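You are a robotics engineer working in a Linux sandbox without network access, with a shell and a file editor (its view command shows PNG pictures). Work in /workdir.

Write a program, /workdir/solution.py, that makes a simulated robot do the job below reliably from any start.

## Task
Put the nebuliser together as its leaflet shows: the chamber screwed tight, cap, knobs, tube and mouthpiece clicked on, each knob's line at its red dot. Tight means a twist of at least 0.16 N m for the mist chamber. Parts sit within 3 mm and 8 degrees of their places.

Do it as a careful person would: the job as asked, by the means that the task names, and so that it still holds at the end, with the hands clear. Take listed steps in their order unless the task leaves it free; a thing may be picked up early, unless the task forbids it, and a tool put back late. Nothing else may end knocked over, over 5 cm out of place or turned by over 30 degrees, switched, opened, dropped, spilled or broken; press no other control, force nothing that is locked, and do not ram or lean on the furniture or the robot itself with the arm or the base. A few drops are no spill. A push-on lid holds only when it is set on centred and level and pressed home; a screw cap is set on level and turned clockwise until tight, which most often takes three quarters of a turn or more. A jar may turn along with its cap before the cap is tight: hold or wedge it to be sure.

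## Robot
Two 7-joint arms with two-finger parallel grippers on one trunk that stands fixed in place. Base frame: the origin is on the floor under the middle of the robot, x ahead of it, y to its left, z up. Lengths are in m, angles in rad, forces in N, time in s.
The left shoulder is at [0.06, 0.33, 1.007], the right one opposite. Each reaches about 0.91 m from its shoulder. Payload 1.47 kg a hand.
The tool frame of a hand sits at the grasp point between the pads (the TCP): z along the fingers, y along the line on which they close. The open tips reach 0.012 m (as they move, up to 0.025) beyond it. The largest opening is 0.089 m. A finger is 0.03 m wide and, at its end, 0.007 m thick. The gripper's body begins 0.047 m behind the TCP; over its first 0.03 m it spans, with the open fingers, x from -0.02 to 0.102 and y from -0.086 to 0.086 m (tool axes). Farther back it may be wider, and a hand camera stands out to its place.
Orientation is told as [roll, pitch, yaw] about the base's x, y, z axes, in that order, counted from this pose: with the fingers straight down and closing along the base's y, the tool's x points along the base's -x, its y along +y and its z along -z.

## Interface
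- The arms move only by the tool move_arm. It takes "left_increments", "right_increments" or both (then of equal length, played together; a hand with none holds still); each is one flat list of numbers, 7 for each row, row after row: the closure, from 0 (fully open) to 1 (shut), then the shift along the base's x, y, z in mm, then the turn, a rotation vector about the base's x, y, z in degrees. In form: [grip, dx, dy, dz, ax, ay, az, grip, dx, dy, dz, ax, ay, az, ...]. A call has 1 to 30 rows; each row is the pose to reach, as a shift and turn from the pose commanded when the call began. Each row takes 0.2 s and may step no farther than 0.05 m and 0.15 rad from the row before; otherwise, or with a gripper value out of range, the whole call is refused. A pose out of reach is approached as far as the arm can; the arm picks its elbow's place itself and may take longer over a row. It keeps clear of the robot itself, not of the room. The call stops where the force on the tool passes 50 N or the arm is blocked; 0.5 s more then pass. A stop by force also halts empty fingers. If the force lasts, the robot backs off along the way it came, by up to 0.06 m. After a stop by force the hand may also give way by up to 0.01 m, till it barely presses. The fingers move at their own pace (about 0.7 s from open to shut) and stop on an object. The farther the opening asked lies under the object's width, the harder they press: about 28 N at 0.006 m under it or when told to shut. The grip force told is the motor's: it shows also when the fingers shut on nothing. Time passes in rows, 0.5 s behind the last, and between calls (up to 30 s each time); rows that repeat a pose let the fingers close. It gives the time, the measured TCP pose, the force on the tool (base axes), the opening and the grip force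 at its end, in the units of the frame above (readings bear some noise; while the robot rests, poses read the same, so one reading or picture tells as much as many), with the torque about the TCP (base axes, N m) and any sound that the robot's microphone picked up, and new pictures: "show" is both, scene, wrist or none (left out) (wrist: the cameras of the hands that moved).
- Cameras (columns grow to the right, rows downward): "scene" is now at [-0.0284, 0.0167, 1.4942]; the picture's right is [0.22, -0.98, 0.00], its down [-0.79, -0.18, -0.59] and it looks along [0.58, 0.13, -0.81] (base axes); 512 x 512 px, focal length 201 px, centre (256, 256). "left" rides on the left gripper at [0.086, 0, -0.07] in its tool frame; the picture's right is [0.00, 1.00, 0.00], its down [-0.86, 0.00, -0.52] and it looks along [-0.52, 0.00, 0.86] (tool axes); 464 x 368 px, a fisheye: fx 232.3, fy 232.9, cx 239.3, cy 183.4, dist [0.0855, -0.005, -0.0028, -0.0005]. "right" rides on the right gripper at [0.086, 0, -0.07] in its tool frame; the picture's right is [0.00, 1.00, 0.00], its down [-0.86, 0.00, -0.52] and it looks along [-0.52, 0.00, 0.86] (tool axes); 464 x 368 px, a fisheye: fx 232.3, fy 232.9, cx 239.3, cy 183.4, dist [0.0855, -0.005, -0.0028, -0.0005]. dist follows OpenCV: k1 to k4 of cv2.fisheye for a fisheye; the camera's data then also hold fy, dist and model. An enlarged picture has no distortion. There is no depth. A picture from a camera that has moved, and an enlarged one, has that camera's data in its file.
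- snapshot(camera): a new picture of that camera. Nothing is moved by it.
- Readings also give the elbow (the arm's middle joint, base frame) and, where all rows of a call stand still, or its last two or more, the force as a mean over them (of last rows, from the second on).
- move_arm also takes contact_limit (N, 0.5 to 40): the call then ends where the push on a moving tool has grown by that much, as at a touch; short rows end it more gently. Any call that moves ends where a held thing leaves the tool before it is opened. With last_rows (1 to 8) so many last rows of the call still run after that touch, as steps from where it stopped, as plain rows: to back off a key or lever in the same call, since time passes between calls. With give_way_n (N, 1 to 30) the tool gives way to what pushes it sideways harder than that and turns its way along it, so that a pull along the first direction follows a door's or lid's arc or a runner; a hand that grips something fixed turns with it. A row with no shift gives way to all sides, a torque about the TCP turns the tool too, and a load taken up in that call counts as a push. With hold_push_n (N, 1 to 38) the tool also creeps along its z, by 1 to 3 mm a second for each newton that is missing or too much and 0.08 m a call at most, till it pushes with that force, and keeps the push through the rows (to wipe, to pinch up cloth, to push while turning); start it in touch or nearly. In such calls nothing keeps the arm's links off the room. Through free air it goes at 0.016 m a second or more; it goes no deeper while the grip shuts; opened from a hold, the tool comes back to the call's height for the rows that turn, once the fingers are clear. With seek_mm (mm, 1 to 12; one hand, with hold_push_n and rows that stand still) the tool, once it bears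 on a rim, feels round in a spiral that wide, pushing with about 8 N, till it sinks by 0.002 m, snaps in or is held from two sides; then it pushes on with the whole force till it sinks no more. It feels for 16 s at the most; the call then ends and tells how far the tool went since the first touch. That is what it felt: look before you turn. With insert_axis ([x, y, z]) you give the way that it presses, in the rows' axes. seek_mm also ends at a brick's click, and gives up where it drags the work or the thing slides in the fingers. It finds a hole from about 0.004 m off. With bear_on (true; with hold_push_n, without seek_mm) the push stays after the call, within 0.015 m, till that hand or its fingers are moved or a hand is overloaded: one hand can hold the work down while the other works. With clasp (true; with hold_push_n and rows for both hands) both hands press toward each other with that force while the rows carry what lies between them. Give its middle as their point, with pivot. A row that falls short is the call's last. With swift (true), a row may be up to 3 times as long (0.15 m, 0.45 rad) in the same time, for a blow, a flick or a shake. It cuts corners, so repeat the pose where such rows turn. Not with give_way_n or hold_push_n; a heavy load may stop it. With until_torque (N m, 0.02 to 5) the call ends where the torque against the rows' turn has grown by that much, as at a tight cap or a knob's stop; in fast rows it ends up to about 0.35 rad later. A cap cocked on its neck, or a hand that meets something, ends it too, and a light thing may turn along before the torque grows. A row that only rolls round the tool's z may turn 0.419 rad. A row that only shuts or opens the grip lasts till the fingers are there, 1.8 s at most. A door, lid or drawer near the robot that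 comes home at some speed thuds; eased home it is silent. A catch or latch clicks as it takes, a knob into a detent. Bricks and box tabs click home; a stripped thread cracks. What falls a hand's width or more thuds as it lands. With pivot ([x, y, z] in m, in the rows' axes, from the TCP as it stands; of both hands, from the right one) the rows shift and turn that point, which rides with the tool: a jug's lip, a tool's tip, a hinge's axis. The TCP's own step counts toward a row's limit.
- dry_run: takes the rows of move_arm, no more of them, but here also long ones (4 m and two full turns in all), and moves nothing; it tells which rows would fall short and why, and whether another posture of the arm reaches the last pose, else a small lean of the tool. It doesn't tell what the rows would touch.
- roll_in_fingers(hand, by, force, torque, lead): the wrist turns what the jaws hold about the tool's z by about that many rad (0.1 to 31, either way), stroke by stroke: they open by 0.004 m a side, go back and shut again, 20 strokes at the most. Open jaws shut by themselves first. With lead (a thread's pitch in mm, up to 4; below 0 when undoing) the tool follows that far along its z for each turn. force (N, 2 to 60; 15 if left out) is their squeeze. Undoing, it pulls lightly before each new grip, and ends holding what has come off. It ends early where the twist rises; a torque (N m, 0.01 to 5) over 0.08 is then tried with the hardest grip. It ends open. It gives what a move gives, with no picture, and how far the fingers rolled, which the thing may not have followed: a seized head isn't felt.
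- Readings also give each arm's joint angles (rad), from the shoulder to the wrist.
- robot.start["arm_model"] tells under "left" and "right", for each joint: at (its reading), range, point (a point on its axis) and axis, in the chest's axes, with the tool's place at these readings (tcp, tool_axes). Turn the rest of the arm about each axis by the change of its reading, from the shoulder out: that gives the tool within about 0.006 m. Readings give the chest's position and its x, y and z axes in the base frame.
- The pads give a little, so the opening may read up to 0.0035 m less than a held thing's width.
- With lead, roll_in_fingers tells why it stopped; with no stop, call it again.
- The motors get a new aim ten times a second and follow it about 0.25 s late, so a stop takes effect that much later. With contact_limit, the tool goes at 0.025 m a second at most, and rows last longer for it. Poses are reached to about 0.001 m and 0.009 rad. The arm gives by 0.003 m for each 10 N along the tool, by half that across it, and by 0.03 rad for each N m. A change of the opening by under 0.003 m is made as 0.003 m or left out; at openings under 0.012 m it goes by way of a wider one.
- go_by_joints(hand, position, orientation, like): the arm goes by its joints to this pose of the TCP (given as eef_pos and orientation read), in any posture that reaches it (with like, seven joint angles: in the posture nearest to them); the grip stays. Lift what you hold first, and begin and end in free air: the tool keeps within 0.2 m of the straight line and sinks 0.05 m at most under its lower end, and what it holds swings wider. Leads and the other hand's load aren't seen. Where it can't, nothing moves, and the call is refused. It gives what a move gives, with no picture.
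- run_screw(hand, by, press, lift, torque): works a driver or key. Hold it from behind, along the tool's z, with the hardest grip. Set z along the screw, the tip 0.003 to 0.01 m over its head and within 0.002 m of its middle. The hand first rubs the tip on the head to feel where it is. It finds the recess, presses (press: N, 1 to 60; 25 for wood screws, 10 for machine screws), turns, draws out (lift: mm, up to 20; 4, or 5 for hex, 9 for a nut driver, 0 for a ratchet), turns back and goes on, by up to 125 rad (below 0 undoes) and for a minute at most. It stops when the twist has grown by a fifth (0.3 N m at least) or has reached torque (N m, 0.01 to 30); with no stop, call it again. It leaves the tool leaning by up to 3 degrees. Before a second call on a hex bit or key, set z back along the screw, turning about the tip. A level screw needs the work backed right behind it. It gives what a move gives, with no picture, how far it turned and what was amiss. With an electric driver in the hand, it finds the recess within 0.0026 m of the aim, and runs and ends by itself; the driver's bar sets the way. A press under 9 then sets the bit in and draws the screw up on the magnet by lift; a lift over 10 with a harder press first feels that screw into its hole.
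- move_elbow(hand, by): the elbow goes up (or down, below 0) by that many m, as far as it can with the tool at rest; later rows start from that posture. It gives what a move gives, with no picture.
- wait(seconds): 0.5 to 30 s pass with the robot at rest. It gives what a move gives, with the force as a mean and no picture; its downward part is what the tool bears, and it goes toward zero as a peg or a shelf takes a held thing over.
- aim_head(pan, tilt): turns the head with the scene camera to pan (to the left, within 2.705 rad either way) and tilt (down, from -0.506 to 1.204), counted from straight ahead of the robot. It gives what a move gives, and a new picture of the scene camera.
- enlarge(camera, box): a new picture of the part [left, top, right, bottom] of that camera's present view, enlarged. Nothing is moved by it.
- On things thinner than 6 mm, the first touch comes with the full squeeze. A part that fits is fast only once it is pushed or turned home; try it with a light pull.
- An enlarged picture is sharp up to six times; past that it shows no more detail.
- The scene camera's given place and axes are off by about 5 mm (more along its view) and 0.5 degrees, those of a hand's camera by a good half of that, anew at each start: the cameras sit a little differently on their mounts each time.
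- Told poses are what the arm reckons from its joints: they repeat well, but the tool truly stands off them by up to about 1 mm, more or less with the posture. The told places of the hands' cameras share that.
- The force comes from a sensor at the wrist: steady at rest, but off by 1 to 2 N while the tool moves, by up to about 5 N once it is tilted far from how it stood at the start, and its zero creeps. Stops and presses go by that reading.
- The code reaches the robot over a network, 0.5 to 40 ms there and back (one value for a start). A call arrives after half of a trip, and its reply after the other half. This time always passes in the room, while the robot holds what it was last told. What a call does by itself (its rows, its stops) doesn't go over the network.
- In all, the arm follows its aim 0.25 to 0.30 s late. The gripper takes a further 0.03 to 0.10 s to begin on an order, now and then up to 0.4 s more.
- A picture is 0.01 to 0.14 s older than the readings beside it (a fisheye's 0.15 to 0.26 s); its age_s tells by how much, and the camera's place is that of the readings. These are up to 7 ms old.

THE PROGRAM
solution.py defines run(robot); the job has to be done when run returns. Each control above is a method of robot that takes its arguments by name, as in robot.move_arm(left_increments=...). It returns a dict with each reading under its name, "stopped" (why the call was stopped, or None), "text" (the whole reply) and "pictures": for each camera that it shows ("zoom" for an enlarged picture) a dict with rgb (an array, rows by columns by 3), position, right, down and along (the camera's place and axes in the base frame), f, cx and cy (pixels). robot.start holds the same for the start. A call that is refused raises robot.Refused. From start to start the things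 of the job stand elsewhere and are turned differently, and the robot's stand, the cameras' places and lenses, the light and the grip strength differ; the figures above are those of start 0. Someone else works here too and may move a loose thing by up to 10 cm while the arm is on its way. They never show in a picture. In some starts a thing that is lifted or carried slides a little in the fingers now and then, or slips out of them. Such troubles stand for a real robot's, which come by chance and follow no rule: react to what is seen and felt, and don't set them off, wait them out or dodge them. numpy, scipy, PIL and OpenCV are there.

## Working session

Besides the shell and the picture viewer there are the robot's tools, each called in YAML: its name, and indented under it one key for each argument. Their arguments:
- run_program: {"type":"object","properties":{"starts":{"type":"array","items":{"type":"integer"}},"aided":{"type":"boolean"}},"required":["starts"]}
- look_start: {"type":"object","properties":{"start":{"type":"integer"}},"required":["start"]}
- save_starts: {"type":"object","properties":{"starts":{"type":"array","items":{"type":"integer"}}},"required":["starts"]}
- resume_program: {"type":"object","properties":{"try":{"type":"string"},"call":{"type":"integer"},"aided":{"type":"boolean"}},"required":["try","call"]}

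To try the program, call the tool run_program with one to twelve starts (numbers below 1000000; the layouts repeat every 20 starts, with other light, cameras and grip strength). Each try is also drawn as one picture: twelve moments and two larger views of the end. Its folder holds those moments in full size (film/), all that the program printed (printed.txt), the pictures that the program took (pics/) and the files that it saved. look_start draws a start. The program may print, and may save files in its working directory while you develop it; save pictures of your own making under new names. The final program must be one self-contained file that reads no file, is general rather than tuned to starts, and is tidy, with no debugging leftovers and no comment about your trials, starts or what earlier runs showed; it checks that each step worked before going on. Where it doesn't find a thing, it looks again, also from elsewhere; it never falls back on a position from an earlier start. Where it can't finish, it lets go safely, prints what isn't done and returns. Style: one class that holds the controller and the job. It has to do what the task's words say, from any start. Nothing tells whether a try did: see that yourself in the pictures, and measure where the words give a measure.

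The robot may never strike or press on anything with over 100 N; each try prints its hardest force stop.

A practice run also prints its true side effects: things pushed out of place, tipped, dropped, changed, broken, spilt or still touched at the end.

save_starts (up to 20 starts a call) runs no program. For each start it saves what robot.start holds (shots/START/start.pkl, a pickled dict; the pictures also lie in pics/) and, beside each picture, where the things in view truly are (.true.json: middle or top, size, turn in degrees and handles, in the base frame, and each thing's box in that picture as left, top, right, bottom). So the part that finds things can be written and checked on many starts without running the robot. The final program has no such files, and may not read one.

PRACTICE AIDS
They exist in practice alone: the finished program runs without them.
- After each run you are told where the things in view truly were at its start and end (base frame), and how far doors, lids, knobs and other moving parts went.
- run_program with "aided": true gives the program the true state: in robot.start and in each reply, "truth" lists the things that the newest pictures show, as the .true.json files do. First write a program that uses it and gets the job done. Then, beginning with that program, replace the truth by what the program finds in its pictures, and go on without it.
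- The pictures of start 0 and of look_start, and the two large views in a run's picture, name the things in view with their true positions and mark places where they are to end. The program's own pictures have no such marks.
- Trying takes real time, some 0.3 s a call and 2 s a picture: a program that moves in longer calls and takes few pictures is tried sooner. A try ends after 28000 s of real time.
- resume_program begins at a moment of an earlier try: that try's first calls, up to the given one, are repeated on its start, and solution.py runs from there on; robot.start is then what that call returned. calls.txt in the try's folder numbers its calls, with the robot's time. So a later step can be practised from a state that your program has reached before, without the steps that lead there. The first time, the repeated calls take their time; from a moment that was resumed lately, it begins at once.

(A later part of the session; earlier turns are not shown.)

```bash
cd /workdir && wc -l src/*.py && cat src/c_job.py
```

```text
  372 src/a_geo.py
  156 src/b_parts.py
  877 src/c_job.py
   72 src/z_dev.py
    4 src/z_run.py
 1481 total
SIDES = {"left": 1, "right": -1}
OTHER = {"left": "right", "right": "left"}
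EASY_STRETCH = 600
TOO_AWKWARD = 45
ATTEMPTS = 7
TIGHT = 0.4
HARDEST_PRESS = 42


class Trouble(Exception):
    """A step that did not work."""


class Assembler:
    """Drives the robot, one hand at a time, through the leaflet's steps."""

    def __init__(self, robot):
        self.robot = robot
        self.state = robot.start
        self.hand = "right"
        self.openings = dict.fromkeys(SIDES, FULL_OPENING)
        self.zero = np.zeros(6)
        self.mounts = {hand: np.eye(4) for hand in SIDES}
        self.offsets = {hand: np.zeros(3) for hand in SIDES}
        self.lenses = {hand: (np.linalg.inv(self.tool(hand)) @ make_view(picture).told, picture)
                       for hand, picture in robot.start["pictures"].items() if hand in SIDES}
        self.base = None
        self.board = None
        self.loose = {}
        self.fitted = []
        self.held = None
        self.hold = None
        self.left_at = None
        self.fast = False

    # Readings

    def call(self, control, **arguments):
        reply = getattr(self.robot, control)(**arguments)
        if "left_eef_pos" in reply:
            self.state = reply
        self.fast = self.fast or any(sound in str(reply.get("heard")) for sound in ("snap", "click"))
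        return reply

    def reading(self, name, hand=None):
        return np.array(self.state[f"{hand or self.hand}_{name}"], float)

    def tool(self, hand=None):
        axes = Rotation.from_euler("xyz", self.reading("orientation", hand)).as_matrix() @ np.diag([-1.0, 1, -1])
        return frame(self.reading("eef_pos", hand) * 1000 + self.offsets[hand or self.hand], axes)

    def shoulder(self, hand=None):
        return np.array([60, 330 * SIDES[hand or self.hand], 1007])

    def load(self):
        """Force and torque on the tool since it was last tared."""
        return np.r_[self.reading("force"), self.reading("ft_torque")] - self.zero

    def tare(self):
        self.zero = self.zero + self.load()

    def torque(self, centre):
        """The torque on the tool, taken about the centre."""
        load = self.load()
        return load[3:] + np.cross((self.tool()[:3, 3] - centre) / 1000, load[:3])

    def aside(self, tool, hand=None):
        """How far the wrist is rolled from its middle with the tool at this pose, in degrees."""
        return wrapped(heading(tool) - bearing_of(tool[:3, 3] - self.shoulder(hand)))

    # Motion

    def play(self, steps, **options):
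        """Run one row for each step from the present pose; returns why it was stopped, if it was."""
        grip = 1 - self.openings[self.hand] / FULL_OPENING
        rows = [float(value) for step in steps for value in (grip, *step[:3], *np.degrees(step[3:]))]
        return self.call("move_arm", **{f"{self.hand}_increments": rows}, **options)["stopped"]

    def grips(self):
        """Whether the fingers press on something; slack ones are closed again first."""
        for _ in range(3):
            if self.reading("finger_force") < 1:
                self.play(np.zeros((3, 6)))
        return self.reading("finger_force") >= 1

    def move(self, *poses, opening=None, pace=35, rest=0, **options):
        """Go through the poses, then stand for some rows; returns why it was stopped, if it was."""
        if opening is not None:
            self.openings[self.hand] = min(opening, FULL_OPENING)
        way = route([self.tool(), *(poses or [self.tool()])], pace)
        way += way[-1:] * rest
        for first in range(0, len(way) - 1, 30):
            stopped = self.play([step_between(way[first], pose) for pose in way[first + 1:first + 31]], **options)
            if self.held and not self.grips():
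                raise Trouble(f"the {self.let_go().name} slipped out of the fingers")
            if stopped:
                return stopped
        return None

    def let_go(self):
        """Note that the held part is no longer in the fingers, and where it left them."""
        item, self.held, self.left_at = self.held, None, self.tool() @ self.hold
        return item

    def settle(self, pose, within=0.4):
        """Correct the tool's place until the fingertips are where the pose has them."""
        for _ in range(4):
            error = carry(pose, [0, 0, 30]) - carry(self.tool(), [0, 0, 30])
            if np.linalg.norm(error * [1, 1, 0.3]) < within:
                return
            self.move(frame(0.8 * error) @ self.tool(), rest=1)
        if np.linalg.norm(error) > 3:
            raise Trouble(f"the {self.hand} hand does not get to its place")

    def travel(self, goal, opening=None):
        """Go to the goal high enough for the hand and its load to clear everything on the way."""
        start = self.tool()
        if len(route([start, goal], 3)) == 2 and opening in (None, self.openings[self.hand]):
            return
        points = hand_points(max(self.openings[self.hand], opening or 0))
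        if self.held:
            foot = grid(self.held.radius, self.held.radius / 2)
            points = np.vstack([points, carry(self.hold, foot), carry(self.hold, foot + UP * self.held.height)])
        swing = self.aside(goal) - self.aside(start)
        for level in np.arange(min(start[2, 3], goal[2, 3]), max(start[2, 3], goal[2, 3]) + 250, 10):
            first, last = (raised(pose, max(level - pose[2, 3], 0)) for pose in (start, goal))
            begin, end = (pose @ frame(axes=turn("y", min(0, 35 - tilt_of(pose)))) for pose in (first, last))
            across = [first, begin, swung(begin, begin[:3, 3], swing / 2 if abs(swing) > 120 else 0), end, last]
            swept = np.vstack([carry(pose, points) for pose in route(across, 10)])
            if min(self.clearance(swept), swept[:, 2].min() - self.board[2, 3]) > 12:
                break
        if self.clearance(carry(start, points)) < 4:
            self.move(first, pace=22)
        self.move(*across, goal, opening=opening, pace=22 if self.held else 35, rest=3)
        if len(route([self.tool(), goal], 10)) > 2:
            raise Trouble(f"the {self.hand} hand does not get to its place")

    def hover(self, goal):
        """Bring the open hand to the goal, or as near as it reaches while it keeps clear of everything."""
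        for _ in range(40):
            if self.clearance(carry(goal, hand_points(FULL_OPENING))) < 15:
                goal = raised(goal, 10)
            elif stretch(self.shoulder(), goal) > EASY_STRETCH + 15:
                goal = frame(10 * unit((self.shoulder() - goal[:3, 3]) * LEVEL)) @ goal
        self.travel(goal, FULL_OPENING)

    def rest_pose(self, hand):
        return leaning(np.array([620, 380 * SIDES[hand], 960]), 0, 15, FULL_OPENING)

    def use(self, hand):
        """Change the working hand, with the other one out of its way."""
        if hand != self.hand:
            for self.hand in (OTHER[hand], hand):
                self.hover(self.rest_pose(self.hand))

    def send_idle_hand(self, goal):
        held, self.held, self.hand = self.held, None, OTHER[self.hand]
        try:
            self.hover(goal)
        finally:
            self.held, self.hand = held, OTHER[self.hand]

    def watch(self, item):
        """Bring the idle hand to where its camera sees the part's seat from the side."""
        bearing = -115 * SIDES[self.hand]
        point = carry(self.seat(item), [0, 0, item.entry]) + turn("z", bearing) @ [190, 0, 70]
        self.send_idle_hand(leaning(point, bearing, -22, FULL_OPENING))

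    def bear(self, push, aim=None):
        """Bring the downward push to about this many newtons, with little push to the side and over the aim.

        The arm sags outward as it is loaded, the more the lower it reaches, so the step goes inward too.
        """
        force, tool = self.load()[:3], self.tool()
        outward = unit((tool[:3, 3] - self.shoulder()) * LEVEL)
        more = push - force[2]
        astray = 0 if aim is None else carry(tool, [0, 0, 30]) - carry(aim, [0, 0, 30])
        shift = (0.15 * force - 0.6 * astray) * LEVEL - more * (UP + 0.0014 * (1075 - tool[2, 3]) * outward)
        self.move(nudged(tool, np.r_[shift, 0.0018 * more * np.cross(UP, outward)]), pace=3, rest=2)

    def unload(self):
        """Take the push off the tool, and off a held part also that to the side."""
        for _ in range(6):
            force = self.load()[:3]
            if force[2] > 1.5:
                self.bear(max(0, force[2] - 20))
            elif self.held and np.linalg.norm(force * LEVEL) > 0.9:
                self.move(frame(0.35 * np.clip(force, -4, 4) * LEVEL) @ self.tool(), rest=2)
            else:
                return

    # What is where

    def to_do(self):
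        return list(PARTS.values())[len(self.fitted):]

    def spin(self, item, pose):
        """By how many degrees a part has to be turned to face as the leaflet shows."""
        return wrapped(heading(self.base) - heading(pose), item.period) if item.period else 0

    def sits(self, item, pose, gap):
        """Whether a part with this pose is on its seat, at most gap too high."""
        seat = self.seat(item)
        return (apart(pose, seat) < 3 and pose[2, 3] < seat[2, 3] + gap and slant(pose) < 6
                and abs(self.spin(item, pose)) < (7.5 if self.fast else 4.5))

    def seat(self, item):
        return self.base @ item.seat

    def things(self, but=None):
        """The parts that lie about or are fitted, with their poses."""
        poses = dict(self.loose, **{item.name: self.seat(item) for item in self.fitted})
        return [(PARTS[name], pose) for name, pose in poses.items() if not but or name != but.name]

    def covers(self, but=None):
        """The shapes and poses of all that may hide something from a camera."""
        in_hand = [(self.held, self.tool() @ self.hold)] if self.held and self.held is not but else []
        return [(item.shape, pose) for item, pose in self.things(but) + in_hand]

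    def clearance(self, points, but=None):
        """How near the points come to the base, the parts and the leaflet behind the board."""
        local = carry(np.linalg.inv(self.base), points)
        gaps = [np.maximum((abs(local[:, :2]) - BASE_HALF).max(axis=1), local[:, 2] - BASE_TOP),
                BOARD_HALF[0] + 55 - carry(np.linalg.inv(self.board), points)[:, 0]]
        posts = [(self.base @ frame(place), radius, height) for place, radius, height in BASE_POSTS]
        posts += [(pose, item.radius, item.height) for item, pose in self.things(but)]
        for pose, radius, height in posts:
            x, y, z = carry(np.linalg.inv(pose), points).T
            gaps.append(np.maximum(np.hypot(x, y) - radius, abs(z - height / 2) - height / 2))
        return np.min(gaps)

    # Seeing

    def look(self, point, radius, hand=None):
        """An enlarged view of the surroundings of a point from a hand's camera."""
        hand = hand or self.hand
        place, lens = self.lenses[hand]
        local = carry(np.linalg.inv(self.tool(hand) @ place), point)
        matrix = np.array([[lens["f"], 0, lens["cx"]], [0, lens["fy"], lens["cy"]], [0, 0, 1]])
        pixel = cv2.fisheye.distortPoints((local[:2] / local[2]).reshape(1, 1, 2), matrix, np.array(lens["dist"]))
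        size = int(np.clip(2 * radius * lens["f"] / np.linalg.norm(local), 78, 330))
        corner = np.clip(pixel[0, 0] - size / 2, 0, np.array(lens["rgb"].shape[1::-1]) - size).astype(int)
        reply = self.call("enlarge", camera=hand, box=[*corner.tolist(), *(corner + size).tolist()])
        return make_view(reply["pictures"]["zoom"], self.mounts[hand], self.offsets[hand],
                         self.tool(), self.reading("grip_width") * 1000)

    def look_at(self, item, pose, margin=15, hand=None):
        return self.look(carry(pose, [0, 0, 0.6 * item.height]), max(item.radius, item.height / 3) + margin, hand)

    def look_at_base(self, margin=0):
        return self.look(carry(self.base, [0, 0, BASE_TOP]), BASE_HALF[1] + margin)

    def spot_base(self):
        """Find the base from the head: a bright box on a dark ground with the right fittings on top."""
        inner = grid(1, 1 / 3) * [45, 80, 0]
        outer = inner[(abs(inner[:, :2]) > [44, 79]).any(axis=1)] * [2.4, 1.35, 0]
        places = grid(350, 10) + [700, 0, 784]
        for pan, tilt in ((0, 0.8), (0.3, 0.7), (-0.3, 0.9)):
            wide = make_view(self.call("aim_head", pan=pan, tilt=tilt)["pictures"]["scene"])
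            light = np.log(wide.rgb.min(axis=2) + 8)
            boxes = []
            for angle in range(-90, 90, 10):
                box, ground = (sample(light, project(wide, places[:, None] + points @ turn("z", angle).T))
                               for points in (inner, outer))
                contrast = box.mean(axis=1) - ground.mean(axis=1) - box.std(axis=1)
                boxes.append((contrast.max(), angle, contrast.argmax()))
            _, angle, index = max(boxes)
            corner = np.clip(project(wide, places[index]) - 43, 0, len(light) - 86).astype(int)
            reply = self.call("enlarge", camera="scene", box=[*corner.tolist(), *(corner + 86).tolist()])
            guesses = [frame(places[index] - 34 * UP, turn("z", angle + flip + change))
                       for flip in (0, 180) for change in range(-10, 11, 2)]
            self.base, score = best_pose(make_view(reply["pictures"]["zoom"]), BASE, guesses, grid(36, 1.5))
            if score > 0.3:
                self.board = self.base @ BOARD
                return
        raise Trouble("the base is not to be seen")

    def match_base(self, view, reach, depth):
        """The base's pose in a view, if it is within reach of where it is thought to be and depth along the view."""
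        pose, covers = self.base, self.covers()
        ray = unit(carry(pose, [0, 0, BASE_TOP]) - view.pose[:3, 3])
        for shifts, depths, step in ((grid(reach, 1.2), np.arange(-depth, depth + 1, 5), reach / 16),
                                     (grid(3, 0.75), np.arange(-4, 5, 2), 0.7)):
            guesses = [frame(along * ray) @ pose @ frame(axes=turn("z", step * k))
                       for along in depths for k in range(-2, 3)]
            pose, _ = best_pose(view, BASE, guesses, shifts, covers)
        pose, share = fit_pose([view], BASE, pose, [3, 3, 3, 0.0005 * depth, 0.0005 * depth, 0.03], covers)
        return pose if share > 0.5 else None

    def feel_base(self, pose):
        """Touch the top of the base lightly; returns its pose at the true height."""
        touch = fingertips_on(carry(pose, [22, 3, BASE_TOP]), -20 * SIDES[self.hand])
        self.move(raised(touch, 35), opening=7, rest=4)
        touched = self.move(raised(touch, -25), pace=2.5, contact_limit=3)
        height = self.tool()[2, 3] - touch[2, 3]
        self.move(raised(self.tool(), 50))
        if not touched:
< truncated lines 305-561 >
...                    + self.awkwardness(hand, put, item, item.width + 12)
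                        + tilt / 10 + (item.period == 180) * max(0, 38 - off_axis) + (hand != self.hand))
                choices.append((cost, hand, take))
        return cheapest(choices)

    def choose_turnover(self, item, pose):
        """The cost, hand, tool pose and form of the grasp that best takes a part to put it down nearer to upright."""
        choices = [(np.inf, None, None, None)]
        for flaw, form, take in pinches(item, pose):
            cost, hand = min((flaw + self.awkwardness(hand, take, item, form.width + 20), hand) for hand in SIDES)
            if cost < cheapest(choices)[0]:
                hold = np.linalg.inv(take) @ squared(item, pose, take)
                left = min((slant(put @ hold) for put in landings(form, hold)), default=np.inf)
                choices.append((cost + left / 3 + abs(tilt_of(take) - 20) / 30, hand, take, form))
        return cheapest(choices)

    def effort(self, item, pose):
        """How hard it is to get a part from this pose onto its seat."""
        if slant(pose) < 5:
            return self.choose_grasp(item, pose)[0]
        return TOO_AWKWARD + self.choose_turnover(item, pose)[0]

    def approach(self, item, pose, take):
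        """Bring the fingers over a part, open and ready to go down to the tool pose."""
        top = 2 * middle_of(item, pose)[2] - lowest(item, pose)
        tips = carry(take, hand_points(item.width))[:, 2].min()
        self.travel(raised(take, top + 17 - tips), item.width + 20)

    def take(self, item, pose, take):
        """Lower the fingers to the tool pose and close them on the part."""
        self.move(raised(take, self.tool()[2, 3] - 8 - take[2, 3]), rest=1)
        if self.move(take, contact_limit=5, rest=1):
            if self.tool()[2, 3] > take[2, 3] + 4:
                raise Trouble(f"the fingers met something at the {item.name}")
            take = raised(self.tool(), 1.5)
        self.settle(take, 0.6)
        self.grip(item, pose)

    def grip(self, item, pose):
        self.tare()
        for _ in range(3):
            if not self.move(opening=item.width - item.squeeze, rest=2):
                break
        if not self.grips() or self.reading("grip_width") * 1000 > item.width + 4:
            raise Trouble(f"the fingers did not get hold of the {item.name}")
        self.held, self.hold = item, np.linalg.inv(self.tool()) @ pose
        self.loose.pop(item.name, None)

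    def pick(self, item, pose, take):
        """Take hold of a part with the tool pose, after a last look at it, and see how it sits in the fingers."""
        self.approach(item, pose, take)
        seen = self.measure(item)
        take = frame(seen[:3, 3] - pose[:3, 3]) @ take
        pose = squared(item, seen, take)
        self.take(item, pose, take)
        seen, share = self.seen_from_above(self.look_at(item, pose), item, pose)
        self.hold = np.linalg.inv(self.tool()) @ (seen if share > 0.35 else pose)

    def release(self, lift):
        self.move(opening=self.let_go().width + 12, rest=1)
        self.move(raised(self.tool(), lift), pace=15, rest=3)

    def put_down(self):
        """Rest the held part on a free place at the board's front, upright if the wrist allows it."""
        item, choices = self.held, []
        puts = landings(item, self.hold) or [frame(axes=leaning(np.zeros(3), 0, 20, 0)[:3, :3], origin=30 * UP)]
        for bearing in range(-180, 180, 20):
            ways = []
            for put, y in product(puts, range(-200, 201, 50)):
                put = frame(carry(self.board, [-115, y, 0]), turn("z", bearing)) @ put
                room = self.clearance(middle_of(item, put @ self.hold)[None]) - np.hypot(item.radius, item.height / 2)
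                lean = slant(put @ self.hold)
                ways.append((self.awkwardness(self.hand, put, item, item.width + 12) + max(0, 40 - room) ** 2 / 30
                             + lean / 3 + abs(wrapped(lean, 90)), put))
            choices.append(cheapest(ways))
        choices = sorted(choices, key=lambda choice: choice[0])[:10]
        _, put = cheapest([(cost + self.effort(item, put @ self.hold), put) for cost, put in choices])
        self.travel(raised(put, 18))
        self.tare()
        self.move(raised(put, -4), pace=2, contact_limit=2.5)
        self.release(item.height + 20)
        if slant(self.left_at) < 5:
            self.loose[item.name] = put @ self.hold

    def rearrange(self, item, pose):
        """Take a part that lies or stands badly and put it down better."""
        cost, hand, take, form = self.choose_turnover(item, pose)
        if cost > 500:
            raise Trouble(f"the {item.name} lies where the hands cannot take it")
        self.park()
        self.hand = hand
        self.pick(form, pose, take)
        self.lift(25)
        self.put_down()
        self.park()

    # Fitting

    def gap(self, seat):
        """How high the held part is above the seat."""
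        return (self.tool() @ self.hold)[2, 3] - seat[2, 3]

    def over(self, seat, height):
        """The tool pose that holds the part this high above the seat, upright and facing the right way."""
        turned = heading(self.tool() @ self.hold) - heading(seat) + self.spin(self.held, self.tool() @ self.hold)
        return raised(seat, height) @ frame(axes=turn("z", turned)) @ np.linalg.inv(self.hold)

    def lower(self, seat):
        """Lower the held part, stepping off any rim that it meets; tells whether it got to the seat."""
        item, aim = self.held, seat[:3, 3] * LEVEL
        for _ in range(8):
            self.tare()
            for _ in range(5):
                self.move(raised(self.tool(), -3 - self.gap(seat)), pace=2, contact_limit=3)
                stall = self.gap(seat)
                if stall < item.proud + 2.5:
                    return True
                if not self.yields(seat):
                    break
            foot = (self.tool() @ self.hold)[:3, 3]
            rim = unit(np.cross(UP, self.torque(foot))) * bool(item.ease) * (-1 if item.inner else 1)
            aim = (aim + foot * LEVEL + 1.5 * unit(rim + aim - foot * LEVEL)) / 2
            self.unload()
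            if stall < item.proud + 0.18 * item.entry:
                return True
            self.move(raised(self.tool(), 3), pace=3)
            self.settle(self.over(frame(aim - seat[:3, 3] * LEVEL) @ seat, stall + 2.5))
        return False

    def yields(self, seat):
        """Whether the held part goes down further under a gentle push."""
        stall = self.gap(seat)
        for push in range(4, self.held.ease + 1, 4):
            self.bear(push)
            if self.gap(seat) < stall - 1.2:
                return True
        return False

    def set_on(self, item):
        """Carry the held part to its seat and lower it until it rests there."""
        for _ in range(3 if item.ease else 1):
            above = self.over(self.seat(item), item.entry + 22)
            self.travel(frame(turn("z", heading(above)) @ [-30 - item.radius, 0, 0]) @ above)
            self.watch(item)
            seat = self.find_seat(item)
            self.move(self.over(seat, item.entry + 22))
            if self.move(self.over(seat, item.entry + 8), contact_limit=4, rest=3):
                self.move(raised(self.tool(), 8), rest=3)
            self.check_hold()
            self.move(self.over(seat, item.entry + 3), rest=1)
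            self.settle(self.over(seat, item.entry + 3))
            if self.lower(seat):
                return
            self.lift(item.entry + 22 - self.gap(seat))
        raise Trouble(f"the {item.name} does not go on")

    def lift(self, height):
        """Raise the held part, but let go of one that is stuck."""
        if self.move(raised(self.tool(), height), pace=5, contact_limit=7):
            self.move(raised(self.tool(), -3), pace=2)
            item = self.held
            self.release(item.height)
            raise Trouble(f"the {item.name} does not come up")

    def press_home(self, item, pose):
        """Press on the part's top with the fingertips, harder and harder, until it clicks."""
        away = self.tool()
        touch = fingertips_on(carry(pose, [0, 0, item.height]), heading(away))
        ready = raised(touch, item.proud + 6)
        self.move(raised(ready, 11), ready, opening=7, rest=4)
        self.settle(ready, 0.8)
        self.tare()
        self.move(raised(touch, -4), pace=2, contact_limit=3)
        for _ in range(20):
            if self.fast or self.load()[2] > HARDEST_PRESS or self.tool()[2, 3] < touch[2, 3] - 5:
                break
            self.bear(self.load()[2] + 4, touch)
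        self.unload()
        self.move(raised(self.tool(), 12), pace=12)
        self.move(away, opening=item.width + 30, rest=3)
        if not self.fast:
            raise Trouble(f"the {item.name} does not click")

    def screw_tight(self, item):
        """Turn the held chamber clockwise, stroke by stroke, until it is tight."""
        def twist():
            return self.torque(centre)[2]

        centre = (self.tool() @ self.hold)[:3, 3] * LEVEL + self.seat(item)[:3, 3] * UP
        first = 40 - 30 * SIDES[self.hand]
        for stroke in range(16):
            self.bear(6 if stroke < 2 else 3)
            angles = np.arange(5, heading(self.tool()) - first + 81, 5)
            if self.move(*[swung(self.tool(), centre, -angle) for angle in angles], until_torque=0.16) or twist() > 0.2:
                while twist() < TIGHT and heading(self.tool()) > first - 88:
                    self.move(swung(self.tool(), centre, -2 if twist() < 0.35 else -1), rest=2)
            if twist() >= TIGHT:
                self.move(swung(self.tool(), centre, 1.8 * twist()), rest=1)
                self.unload()
                self.fast = True
                return
            self.unload()
            self.move(opening=self.let_go().width + 12)
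            point = centre + UP * (item.pinch + 3)
            way = [leaning(point, bearing, 27, item.width) for bearing in np.linspace(heading(self.tool()), first, 14)]
            self.move(*way, rest=1)
            self.settle(way[-1], 0.6)
            self.grip(item, self.left_at)
        raise Trouble(f"the {item.name} does not get tight")

    def inspect(self, item, gap):
        """Check from above and from the side that the part sits on its seat; returns its pose there."""
        seat = self.seat(item)
        side, clear = self.seen_from_side(self.look_at(item, seat, 25, OTHER[self.hand]), item, seat, 8)
        pose, share = self.seen_from_above(self.look_at(item, seat), item, raised(seat, gap))
        pose = raised(pose, -gap)
        if share < 0.3 or not self.sits(item, raised(pose, (clear > 0.5) * (side - seat)[2, 3]), gap + 3):
            raise Trouble(f"the {item.name} does not sit right")
        return pose

    def make_ready(self, item):
        """Find a part, and turn or move it until it can be taken to its seat; returns its pose."""
        pose = self.find(item)
        for _ in range(4):
            if self.sits(item, pose, item.proud + 3.5) or self.effort(item, pose) < TOO_AWKWARD:
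                break
            self.rearrange(item, pose)
            pose = self.find(item)
            if slant(pose) < 5:
                break
        if slant(pose) >= 5:
            raise Trouble(f"the {item.name} does not stand up")
        return pose

    def fit(self, item):
        """Make one attempt at a step of the leaflet, from wherever the last one has left the part."""
        pose = self.make_ready(item)
        seated = self.sits(item, pose, item.proud + 3.5)
        if seated and (self.fast or not (item.clicks or item.screws)):
            return
        _, hand, take = self.choose_grasp(item, pose)
        self.use(hand)
        if seated or (pose[1, 3] - self.seat(item)[1, 3]) * SIDES[hand] > 60:
            self.watch(item)
        else:
            self.send_idle_hand(self.rest_pose(OTHER[hand]))
        if seated and item.clicks:
            self.approach(item, pose, take)
        else:
            self.pick(item, pose, take)
            if not seated:
                self.lift(20 + item.entry * (apart(pose, self.seat(item)) < 5))
                self.fast = False
                self.set_on(item)
            if item.screws:
                self.screw_tight(item)
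            self.unload()
            self.release(item.height - item.pinch + 30)
        if item.clicks and not self.fast:
            self.press_home(item, self.inspect(item, item.proud))
        self.inspect(item, 0)

    # The job

    def unwind(self):
        """Bring both arms to their resting poses, in the posture that all the work starts from."""
        for self.hand in SIDES:
            pose = self.rest_pose(self.hand)
            angles = Rotation.from_matrix(pose[:3, :3] @ np.diag([-1.0, 1, -1])).as_euler("xyz")
            self.call("go_by_joints", hand=self.hand, position=(pose[:3, 3] / 1000).tolist(),
                      orientation=angles.tolist(), like=[0, 0.3, 0, 1.9, 0, 0.7, 0])

    def park(self):
        for self.hand in (self.hand, OTHER[self.hand]):
            self.hover(self.rest_pose(self.hand))
        self.unwind()

    def prepare(self):
        """Find the base and the parts, and bring the two arms and their cameras to agree on them."""
        self.unwind()
        self.spot_base()
        for hand in SIDES:
            self.use(hand)
            base = self.calibrate()
            if hand == "left":
                self.base, self.board = base, base @ BOARD
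            self.offsets[hand] += self.base[:3, 3] - base[:3, 3]
            self.survey(carry(self.board, [0, 160 * SIDES[hand], 0]))

    def recover(self):
        """Get the hands empty and clear of the work."""
        if self.held:
            self.lift(20)
            self.put_down()
        else:
            self.move(opening=self.reading("grip_width") * 1000 + 10)
        if self.board is not None:
            self.park()

    def attempt(self, step, *arguments):
        """Try a step until it works; tells whether it did."""
        for count in range(ATTEMPTS):
            try:
                if count:
                    self.recover()
                step(*arguments)
                return True
            except (Trouble, self.robot.Refused) as trouble:
                print(f"Trouble: {trouble}.")
        return False

    def run(self):
        if self.attempt(self.prepare):
            for item in self.to_do():
                self.fast, self.left_at = False, None
                if not self.attempt(self.fit, item):
                    break
                self.loose.pop(item.name, None)
                self.fitted.append(item)
        self.attempt(self.recover)
        if self.to_do():
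            print("Not fitted:", ", ".join(item.name for item in self.to_do()))
        else:
            print("The nebuliser is put together.")
```

```bash
cd /workdir && cat src/a_geo.py
```

```text
from functools import lru_cache
from itertools import islice, product
from types import SimpleNamespace

import cv2
import numpy as np
from scipy.optimize import least_squares
from scipy.spatial.transform import Rotation

UP = np.array([0.0, 0.0, 1.0])
LEVEL = 1 - UP
FULL_OPENING = 89


def altered(record, **changes):
    return SimpleNamespace(**dict(vars(record), **changes))


def cheapest(choices):
    """Of tuples that begin with a cost, the one with the least."""
    return min(choices, key=lambda choice: choice[0])


def unit(vector):
    return vector / np.maximum(np.linalg.norm(vector, axis=-1, keepdims=True), 1e-9)


def turn(axis, degrees):
    return Rotation.from_euler(axis, degrees, degrees=True).as_matrix()


def frame(origin=(0, 0, 0), axes=None):
    pose = np.eye(4)
    pose[:3, 3] = origin
    if axes is not None:
        pose[:3, :3] = axes
    return pose


def carry(pose, points):
    return np.asarray(points) @ pose[:3, :3].T + pose[:3, 3]


def nudged(pose, step):
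    """The pose shifted by step[:3] and turned about its origin by the vector step[3:]."""
    return frame(pose[:3, 3] + step[:3], Rotation.from_rotvec(step[3:]).as_matrix() @ pose[:3, :3])


def lathe(profile, place=None, marked=(), clear=False):
    """A turned piece. Its (radius, height) profile runs outward, up and back in.

    marked lists the corners that show even where they are not on the outline.
    """
    profile = np.array(profile, float)
    low = profile[:, 1].min() - 1
    cells = np.rint((profile - [0, low]) * 10).astype(np.int32)
    solid = np.zeros(cells.max(axis=0)[::-1] + 10, np.uint8)
    if not clear:
        cv2.fillPoly(solid, [cells], 1)
    place = np.eye(4) if place is None else place
    return SimpleNamespace(profile=profile, low=low, marked=marked, place=place,
                           back=np.linalg.inv(place), solid=cv2.erode(solid, np.ones((5, 5))) > 0)


def placed(shape, pose):
    """The pieces of a shape, moved to a pose."""
    return [altered(piece, place=pose @ piece.place, back=np.linalg.inv(pose @ piece.place)) for piece in shape]


def piece_edges(piece, eye, spacing):
    """Points and tangents of the edges that a turned piece shows to an eye."""
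    eye = carry(piece.back, eye)
    reach, bearing = np.hypot(eye[0], eye[1]), np.arctan2(eye[1], eye[0])
    corners = piece.profile
    sides = np.diff(corners, axis=0)
    normals = unit(sides[:, ::-1] * [1, -1])
    points, tangents = [np.zeros((0, 3))], [np.zeros((0, 3))]
    for i in range(1, len(corners) - 1):
        radius, height = corners[i]
        angle = np.linspace(0, 2 * np.pi, max(20, int(2 * np.pi * radius / spacing)), endpoint=False)
        before, after = (n[0] * (reach * np.cos(angle - bearing) - radius) + n[1] * (eye[2] - height) > 0
                         for n in normals[i - 1:i + 1])
        if i in piece.marked:
            angle = angle[before | after]
        else:
            angle = angle[(before != after) & (normals[i - 1] @ sides[i] < 0)]
        cos, sin = np.cos(angle), np.sin(angle)
        points.append(np.column_stack([radius * cos, radius * sin, np.full_like(cos, height)]))
        tangents.append(np.column_stack([-sin, cos, np.zeros_like(cos)]))
    for corner, side, normal in zip(corners, sides, normals):
        count = int(np.linalg.norm(side) / spacing)
        if normal[0] < 0.05 or not count:
            continue
        grazing = (corner[0] - normal[1] * (eye[2] - corner[1]) / normal[0]) / max(reach, 1e-6)
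        if abs(grazing) >= 1:
            continue
        along = corner + np.outer((np.arange(count) + 0.5) / count, side)
        for angle in bearing + np.arccos(grazing) * np.array([-1, 1]):
            plane = np.array([[np.cos(angle), np.sin(angle), 0], UP])
            points.append(along @ plane)
            tangents.append(np.tile(unit(side) @ plane, (count, 1)))
    return carry(piece.place, np.vstack(points)), np.vstack(tangents) @ piece.place[:3, :3].T


def hidden(shape, points, eye):
    """Which points the shape hides from the eye, all in the shape's own frame."""
    rays = points[:, None] + unit(eye - points)[:, None] * np.arange(0.8, 90, 1.5)[:, None]
    blocked = np.zeros(len(points), bool)
    for piece in shape:
        local = carry(piece.back, rays)
        rows = np.clip((local[..., 2] - piece.low) * 10 + 0.5, 0, piece.solid.shape[0] - 1)
        columns = np.clip(np.hypot(local[..., 0], local[..., 1]) * 10 + 0.5, 0, piece.solid.shape[1] - 1)
        blocked |= piece.solid[rows.astype(int), columns.astype(int)].any(axis=1)
    return blocked


def make_view(picture, mount=np.eye(4), offset=0, tool=None, opening=0):
    """A picture with its camera, and with the place that a hand's fingers take up in it.

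    mount is how the camera truly sits off its told place on the arm, offset how the arm does.
    """
    axes = np.column_stack([picture["right"], picture["down"], picture["along"]])
    told = frame(np.asarray(picture["position"]) * 1000 + offset, Rotation.from_matrix(axes).as_matrix())
    rgb = np.asarray(picture["rgb"], np.float32)
    view = SimpleNamespace(rgb=cv2.GaussianBlur(rgb, (0, 0), 0.8), told=told, pose=told @ mount, f=picture["f"],
                           centre=np.array([picture["cx"], picture["cy"]]) - 0.5,
                           open=np.zeros(rgb.shape[:2], np.float32), fields={})
    view.open[4:-4, 4:-4] = 1
    for side in (-1, 1) if tool is not None else ():
        finger = [(x, side * (opening / 2 + out), finger_reach(opening) - back)
                  for x in (-17.5, 17.5) for back in (-2, 55) for out in (-1, 10 + 0.5 * back)]
        cv2.fillConvexPoly(view.open, cv2.convexHull(project(view, carry(tool, finger)).astype(np.int32)), 0)
    return view


def project(view, points, camera=None):
    local = carry(np.linalg.inv(view.pose if camera is None else camera), points)
    return local[..., :2] / np.maximum(local[..., 2:], 1) * view.f + view.centre


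def sample(image, pixels):
    flat = pixels.reshape(len(pixels), -1, 2).astype(np.float32)
    values = cv2.remap(image, flat, None, cv2.INTER_LINEAR, borderMode=cv2.BORDER_REPLICATE)
    return values.reshape(pixels.shape[:-1] + image.shape[2:])


def finger_reach(opening):
    """How far the fingertips stand beyond the TCP at this opening."""
    return np.interp(opening, [0, 20, 35, 50, 65, 78, 89], [25, 25.8, 25.2, 23.4, 20.5, 16.5, 12])


def outline(view, shape, pose, spacing=1.0, covers=()):
    """The shape's visible edge points in its own frame, with their pixels and picture normals."""
    eye = carry(np.linalg.inv(pose), view.pose[:3, 3])
    points, tangents = map(np.vstack, zip(*(piece_edges(piece, eye, spacing) for piece in shape)))
    keep = ~hidden(shape, points, eye)
    for cover, place in covers:
        back = np.linalg.inv(place)
        keep &= ~hidden(cover, carry(back @ pose, points), carry(back, view.pose[:3, 3]))
    points, tangents = points[keep], tangents[keep]
    pixels = project(view, carry(pose, points))
    along = unit(project(view, carry(pose, points + 0.05 * tangents)) - pixels)
    return points, pixels, along[:, ::-1] * [1, -1]


def nearest_edges(view, pixels, normals, window):
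    """Offsets along the normals to the clearest colour edges nearby, and how clear these are."""
    span = int(np.ceil(window)) + 2
    steps = np.arange(-span, span + 0.1, 0.5)
    strip = pixels[:, None] + normals[:, None] * steps[:, None]
    sideways = (normals[:, ::-1] * [1, -1])[:, None]
    colours = sum(sample(view.rgb, strip + k * sideways) for k in (-1.5, 0, 1.5)) / 3
    slope = np.linalg.norm(colours[:, 2:] - colours[:, :-2], axis=2)
    left, middle, right = slope[:, :-2], slope[:, 1:-1], slope[:, 2:]
    steps = steps[2:-2]
    merit = np.sqrt(middle) * np.exp(-0.5 * (steps / window) ** 2) * ((middle >= left) & (middle > right))
    best = np.arange(len(pixels)), merit.argmax(axis=1)
    bend = np.minimum(left[best] - 2 * middle[best] + right[best], -1e-6)
    offsets = steps[best[1]] + np.clip(0.25 * (left[best] - right[best]) / bend, -0.25, 0.25)
    return offsets, np.clip((middle[best] - 2) / 6, 0, 1) * (merit[best] > 0)


def edge_rows(view, shape, pose, window, covers=()):
    """Weighted linear equations for a step of the shape's pose, and how well each edge point agrees."""
    points, pixels, normals = outline(view, shape, pose, covers=covers)
    seen = sample(view.open, pixels) > 0.5 if len(points) else []
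    if sum(seen) < 12:
        return np.zeros((0, 6)), np.zeros(0), np.zeros(0)
    points, pixels, normals = points[seen], pixels[seen], normals[seen]
    scale = view.f / np.linalg.norm(carry(pose, points.mean(axis=0)) - view.pose[:3, 3])
    window = max(window * scale, 1.5)
    offsets, clarity = nearest_edges(view, pixels, normals, window)
    steps = np.diag([1e-2] * 3 + [1e-4] * 3)
    moved = [project(view, carry(nudged(pose, step), points)) for step in steps]
    slopes = ((np.array(moved) - pixels) * normals).sum(axis=2).T / np.diag(steps)
    weights = np.sqrt(clarity) / (1 + (2 * offsets / window) ** 2) / np.hypot(1.0, 0.15 * scale)
    return slopes * weights[:, None], offsets * weights, clarity * (abs(offsets) < max(0.35 * scale, 1.0))


def fit_pose(views, shape, guess, slack, covers=(), windows=(1.5, 1.0, 0.7, 0.5, 0.4, 0.4)):
    """Lay the shape's edges on those in the views; returns the pose and the share that agrees.

    The columns of slack are the ways in which, and how far, the guess may be wrong.
    """
    slack = np.diag(slack) if np.ndim(slack) == 1 else slack
    amounts, pose, share = np.zeros(slack.shape[1]), guess, 0.0
    for window in windows:
        slopes, offsets, agree = map(np.concatenate, zip(*(edge_rows(v, shape, pose, window, covers) for v in views)))
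        if not len(offsets):
            return pose, 0.0
        slopes = slopes @ slack
        amounts += np.linalg.solve(slopes.T @ slopes + np.eye(len(amounts)), slopes.T @ offsets - amounts)
        pose, share = nudged(guess, slack @ amounts), agree.mean()
    return pose, share


def agreement(view, shape, pose, covers=()):
    """The share of the shape's visible edges that lie on edges in the view."""
    agree = edge_rows(view, shape, pose, 0.5, covers)[2]
    return agree.mean() if len(agree) else 0.0


def edge_field(view, blur):
    """Per pixel, how clearly (up to 1) and across which direction the colour changes."""
    soft = cv2.GaussianBlur(view.rgb, (0, 0), blur)
    across, down = (cv2.Sobel(soft, cv2.CV_32F, *order) * blur / 8 for order in ((1, 0), (0, 1)))
    tensor = np.dstack([(across * across).sum(axis=2), (across * down).sum(axis=2), (down * down).sum(axis=2)])
    power = tensor[..., 0] + tensor[..., 2]
    around = cv2.dilate(power, np.ones((2 * int(1.5 * blur) + 1,) * 2))
    return np.dstack([tensor[..., 0] - tensor[..., 2], 2 * tensor[..., 1]]) / (around + 9)[..., None]


def likeness(view, ground, tint):
    """Per pixel, how well its colour, taken against the board's, agrees with the tint."""
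    red, green, blue = np.moveaxis(np.log((view.rgb + 8) / (ground + 8)), -1, 0)
    light = np.maximum(np.maximum(red, green), blue)
    spread = 0.09 + 0.3 * np.hypot(*tint[:2])
    hue = np.exp(-0.5 * ((red - green - tint[0]) ** 2 + (blue - green - tint[1]) ** 2) / spread ** 2)
    stands_out = np.clip(np.maximum(light / 0.3, np.hypot(red - green, blue - green) / 0.25) - 0.3, 0, 1)
    return (hue * stands_out * np.exp(-0.5 * ((light - tint[2]) / 0.6) ** 2)).astype(np.float32)


def match(view, shape, pose, shifts, covers=(), paint=None, coarse=False):
    """For each shift of the pose, how well the view shows the shape's edges and the paint within them."""
    scale = view.f / np.linalg.norm(pose[:3, 3] - view.pose[:3, 3])
    blur = max(round((2.8 if coarse else 1.4) * scale) / 2, 1.0)
    if blur not in view.fields:
        view.fields[blur] = np.dstack([edge_field(view, blur) * view.open[..., None], view.open])
    points, _, normals = outline(view, shape, pose, 2.0, covers)
    if len(points) < 12:
        return np.zeros(len(shifts))
    pixels = project(view, carry(pose, points) + shifts[:, None])
    wanted = np.column_stack([normals[:, 0] ** 2 - normals[:, 1] ** 2, 2 * normals[:, 0] * normals[:, 1]])
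    found = sample(view.fields[blur], pixels)
    scores = (found[..., :2] * wanted).sum(axis=(1, 2)) / np.maximum(found[..., 2].sum(axis=1), len(points) / 2)
    if paint is not None:
        scores *= np.sqrt(sample(paint, 0.8 * pixels + 0.2 * pixels.mean(axis=1, keepdims=True)).mean(axis=1))
    return scores


def best_pose(view, shape, guesses, shifts, covers=(), paint=None):
    """Of the guessed poses, each moved by each shift, the one that the view shows best, and its score."""
    scores = np.array([match(view, shape, guess, shifts, covers, paint) for guess in guesses])
    guess, shift = np.unravel_index(scores.argmax(), scores.shape)
    return frame(shifts[shift]) @ guesses[guess], scores.max()


def aligned(view, shape, pose, covers):
    """The view with its camera shifted by the little that lays the shape, at this pose, on the picture."""
    across = view.pose[:3, :2]
    seen, _ = best_pose(view, shape, [pose], grid(2.5, 0.5, *across.T), covers)
    seen, _ = fit_pose([view], shape, seen, np.vstack([across, np.zeros((3, 2))]), covers, windows=(0.6,))
    return altered(view, pose=frame(pose[:3, 3] - seen[:3, 3]) @ view.pose)


def grid(reach, step, first=(1, 0, 0), second=(0, 1, 0)):
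    """Shifts that cover a square in the plane of two directions."""
    ticks = np.arange(-reach, reach + step / 2, step)
    return np.stack(np.meshgrid(ticks, ticks), axis=-1).reshape(-1, 2) @ np.array([first, second], float)


def bearing_of(vector):
    return np.degrees(np.arctan2(vector[1], vector[0]))


def heading(pose):
    """The bearing of a pose's x axis, in degrees."""
    return bearing_of(pose[:3, 0])


def slant(pose):
    """How far a pose's z axis is off the vertical, in degrees."""
    return np.degrees(np.arccos(np.clip(pose[2, 2], -1, 1)))


def wrapped(angle, period=360):
    return (angle + period / 2) % period - period / 2


def pinch_point(tool, opening):
    """The point between the fingertips, near their lower corner, with which parts are taken."""
    return carry(tool, [-9, 0, finger_reach(opening)])


def leaning(point, bearing, tilt, opening):
    """The tool pose with the fingertips at the point, leaning toward the bearing, the camera ahead of them."""
    axes = turn("z", bearing) @ turn("y", -tilt) @ np.diag([1.0, -1, -1])
    return frame(point - pinch_point(frame(axes=axes), opening), axes)


def fingertips_on(point, bearing):
    """The tool pose in which the lower corner of the nearly shut fingers rests on the point."""
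    return leaning(point, bearing, 25, 7) @ frame((5.5, 0, 0))


def upright_tilt(hold):
    """The tool's tilt at which a part with this pose in the tool frame stands upright."""
    return np.degrees(np.arctan2(hold[0, 2], -hold[2, 2]))


def tilt_of(tool):
    return np.degrees(np.arcsin(tool[2, 0]))


def raised(pose, height):
    return frame(height * UP) @ pose


def swung(pose, centre, degrees):
    """The pose turned about the vertical through the centre."""
    return frame(centre, turn("z", degrees)) @ frame(-centre) @ pose


def step_between(start, goal):
    return np.r_[goal[:3, 3] - start[:3, 3], Rotation.from_matrix(goal[:3, :3] @ start[:3, :3].T).as_rotvec()]


def route(poses, pace):
    """Poses along straight lines through the given ones, at most a pace apart."""
    way = [poses[0]]
    for start, goal in zip(poses, poses[1:]):
        step = step_between(start, goal)
        count = int(max(np.linalg.norm(step[:3]) / pace, np.linalg.norm(step[3:]) / 0.12)) + 1
        way += [nudged(start, step * (i + 1) / count) for i in range(count)]
    return way


def apart(first, second):
    """The level distance between two poses."""
    return np.linalg.norm(first[:2, 3] - second[:2, 3])


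@lru_cache
def hand_points(opening):
    """Points on the fingers, the gripper's body and its camera, in the tool frame."""
    fingers = [(x, side * (opening / 2 + out), finger_reach(opening) - back)
               for x in (-15, 0, 15) for side in (-1, 1) for back in (0, 12, 25, 45) for out in (0, 7 + 0.4 * back)]
    body = [(x, y, z) for x in (-20, 20) for y in np.linspace(-86, 86, 9) for z in (-47, -75)]
    wrist = [(45 * np.cos(angle), 45 * np.sin(angle), z) for angle in np.arange(1.5, 5, 0.8) for z in range(-250, -90, 25)]
    return np.vstack([fingers, body, wrist, grid(1, 0.5) * [32, 35, 0] + [70, 0, -47]])


def stretch(shoulder, tool):
    """How far the wrist is from the shoulder with the tool at this pose."""
    way = shoulder - carry(tool, [0, 0, -247])
    along = way @ tool[:3, 2]
    return np.hypot(along, np.linalg.norm(way - along * tool[:3, 2]) - 76)


def tipped(pose, pivot, rotation):
    """The pose turned by the rotation vector about the pivot."""
    return frame(pivot, Rotation.from_rotvec(rotation).as_matrix()) @ frame(-pivot) @ pose
```

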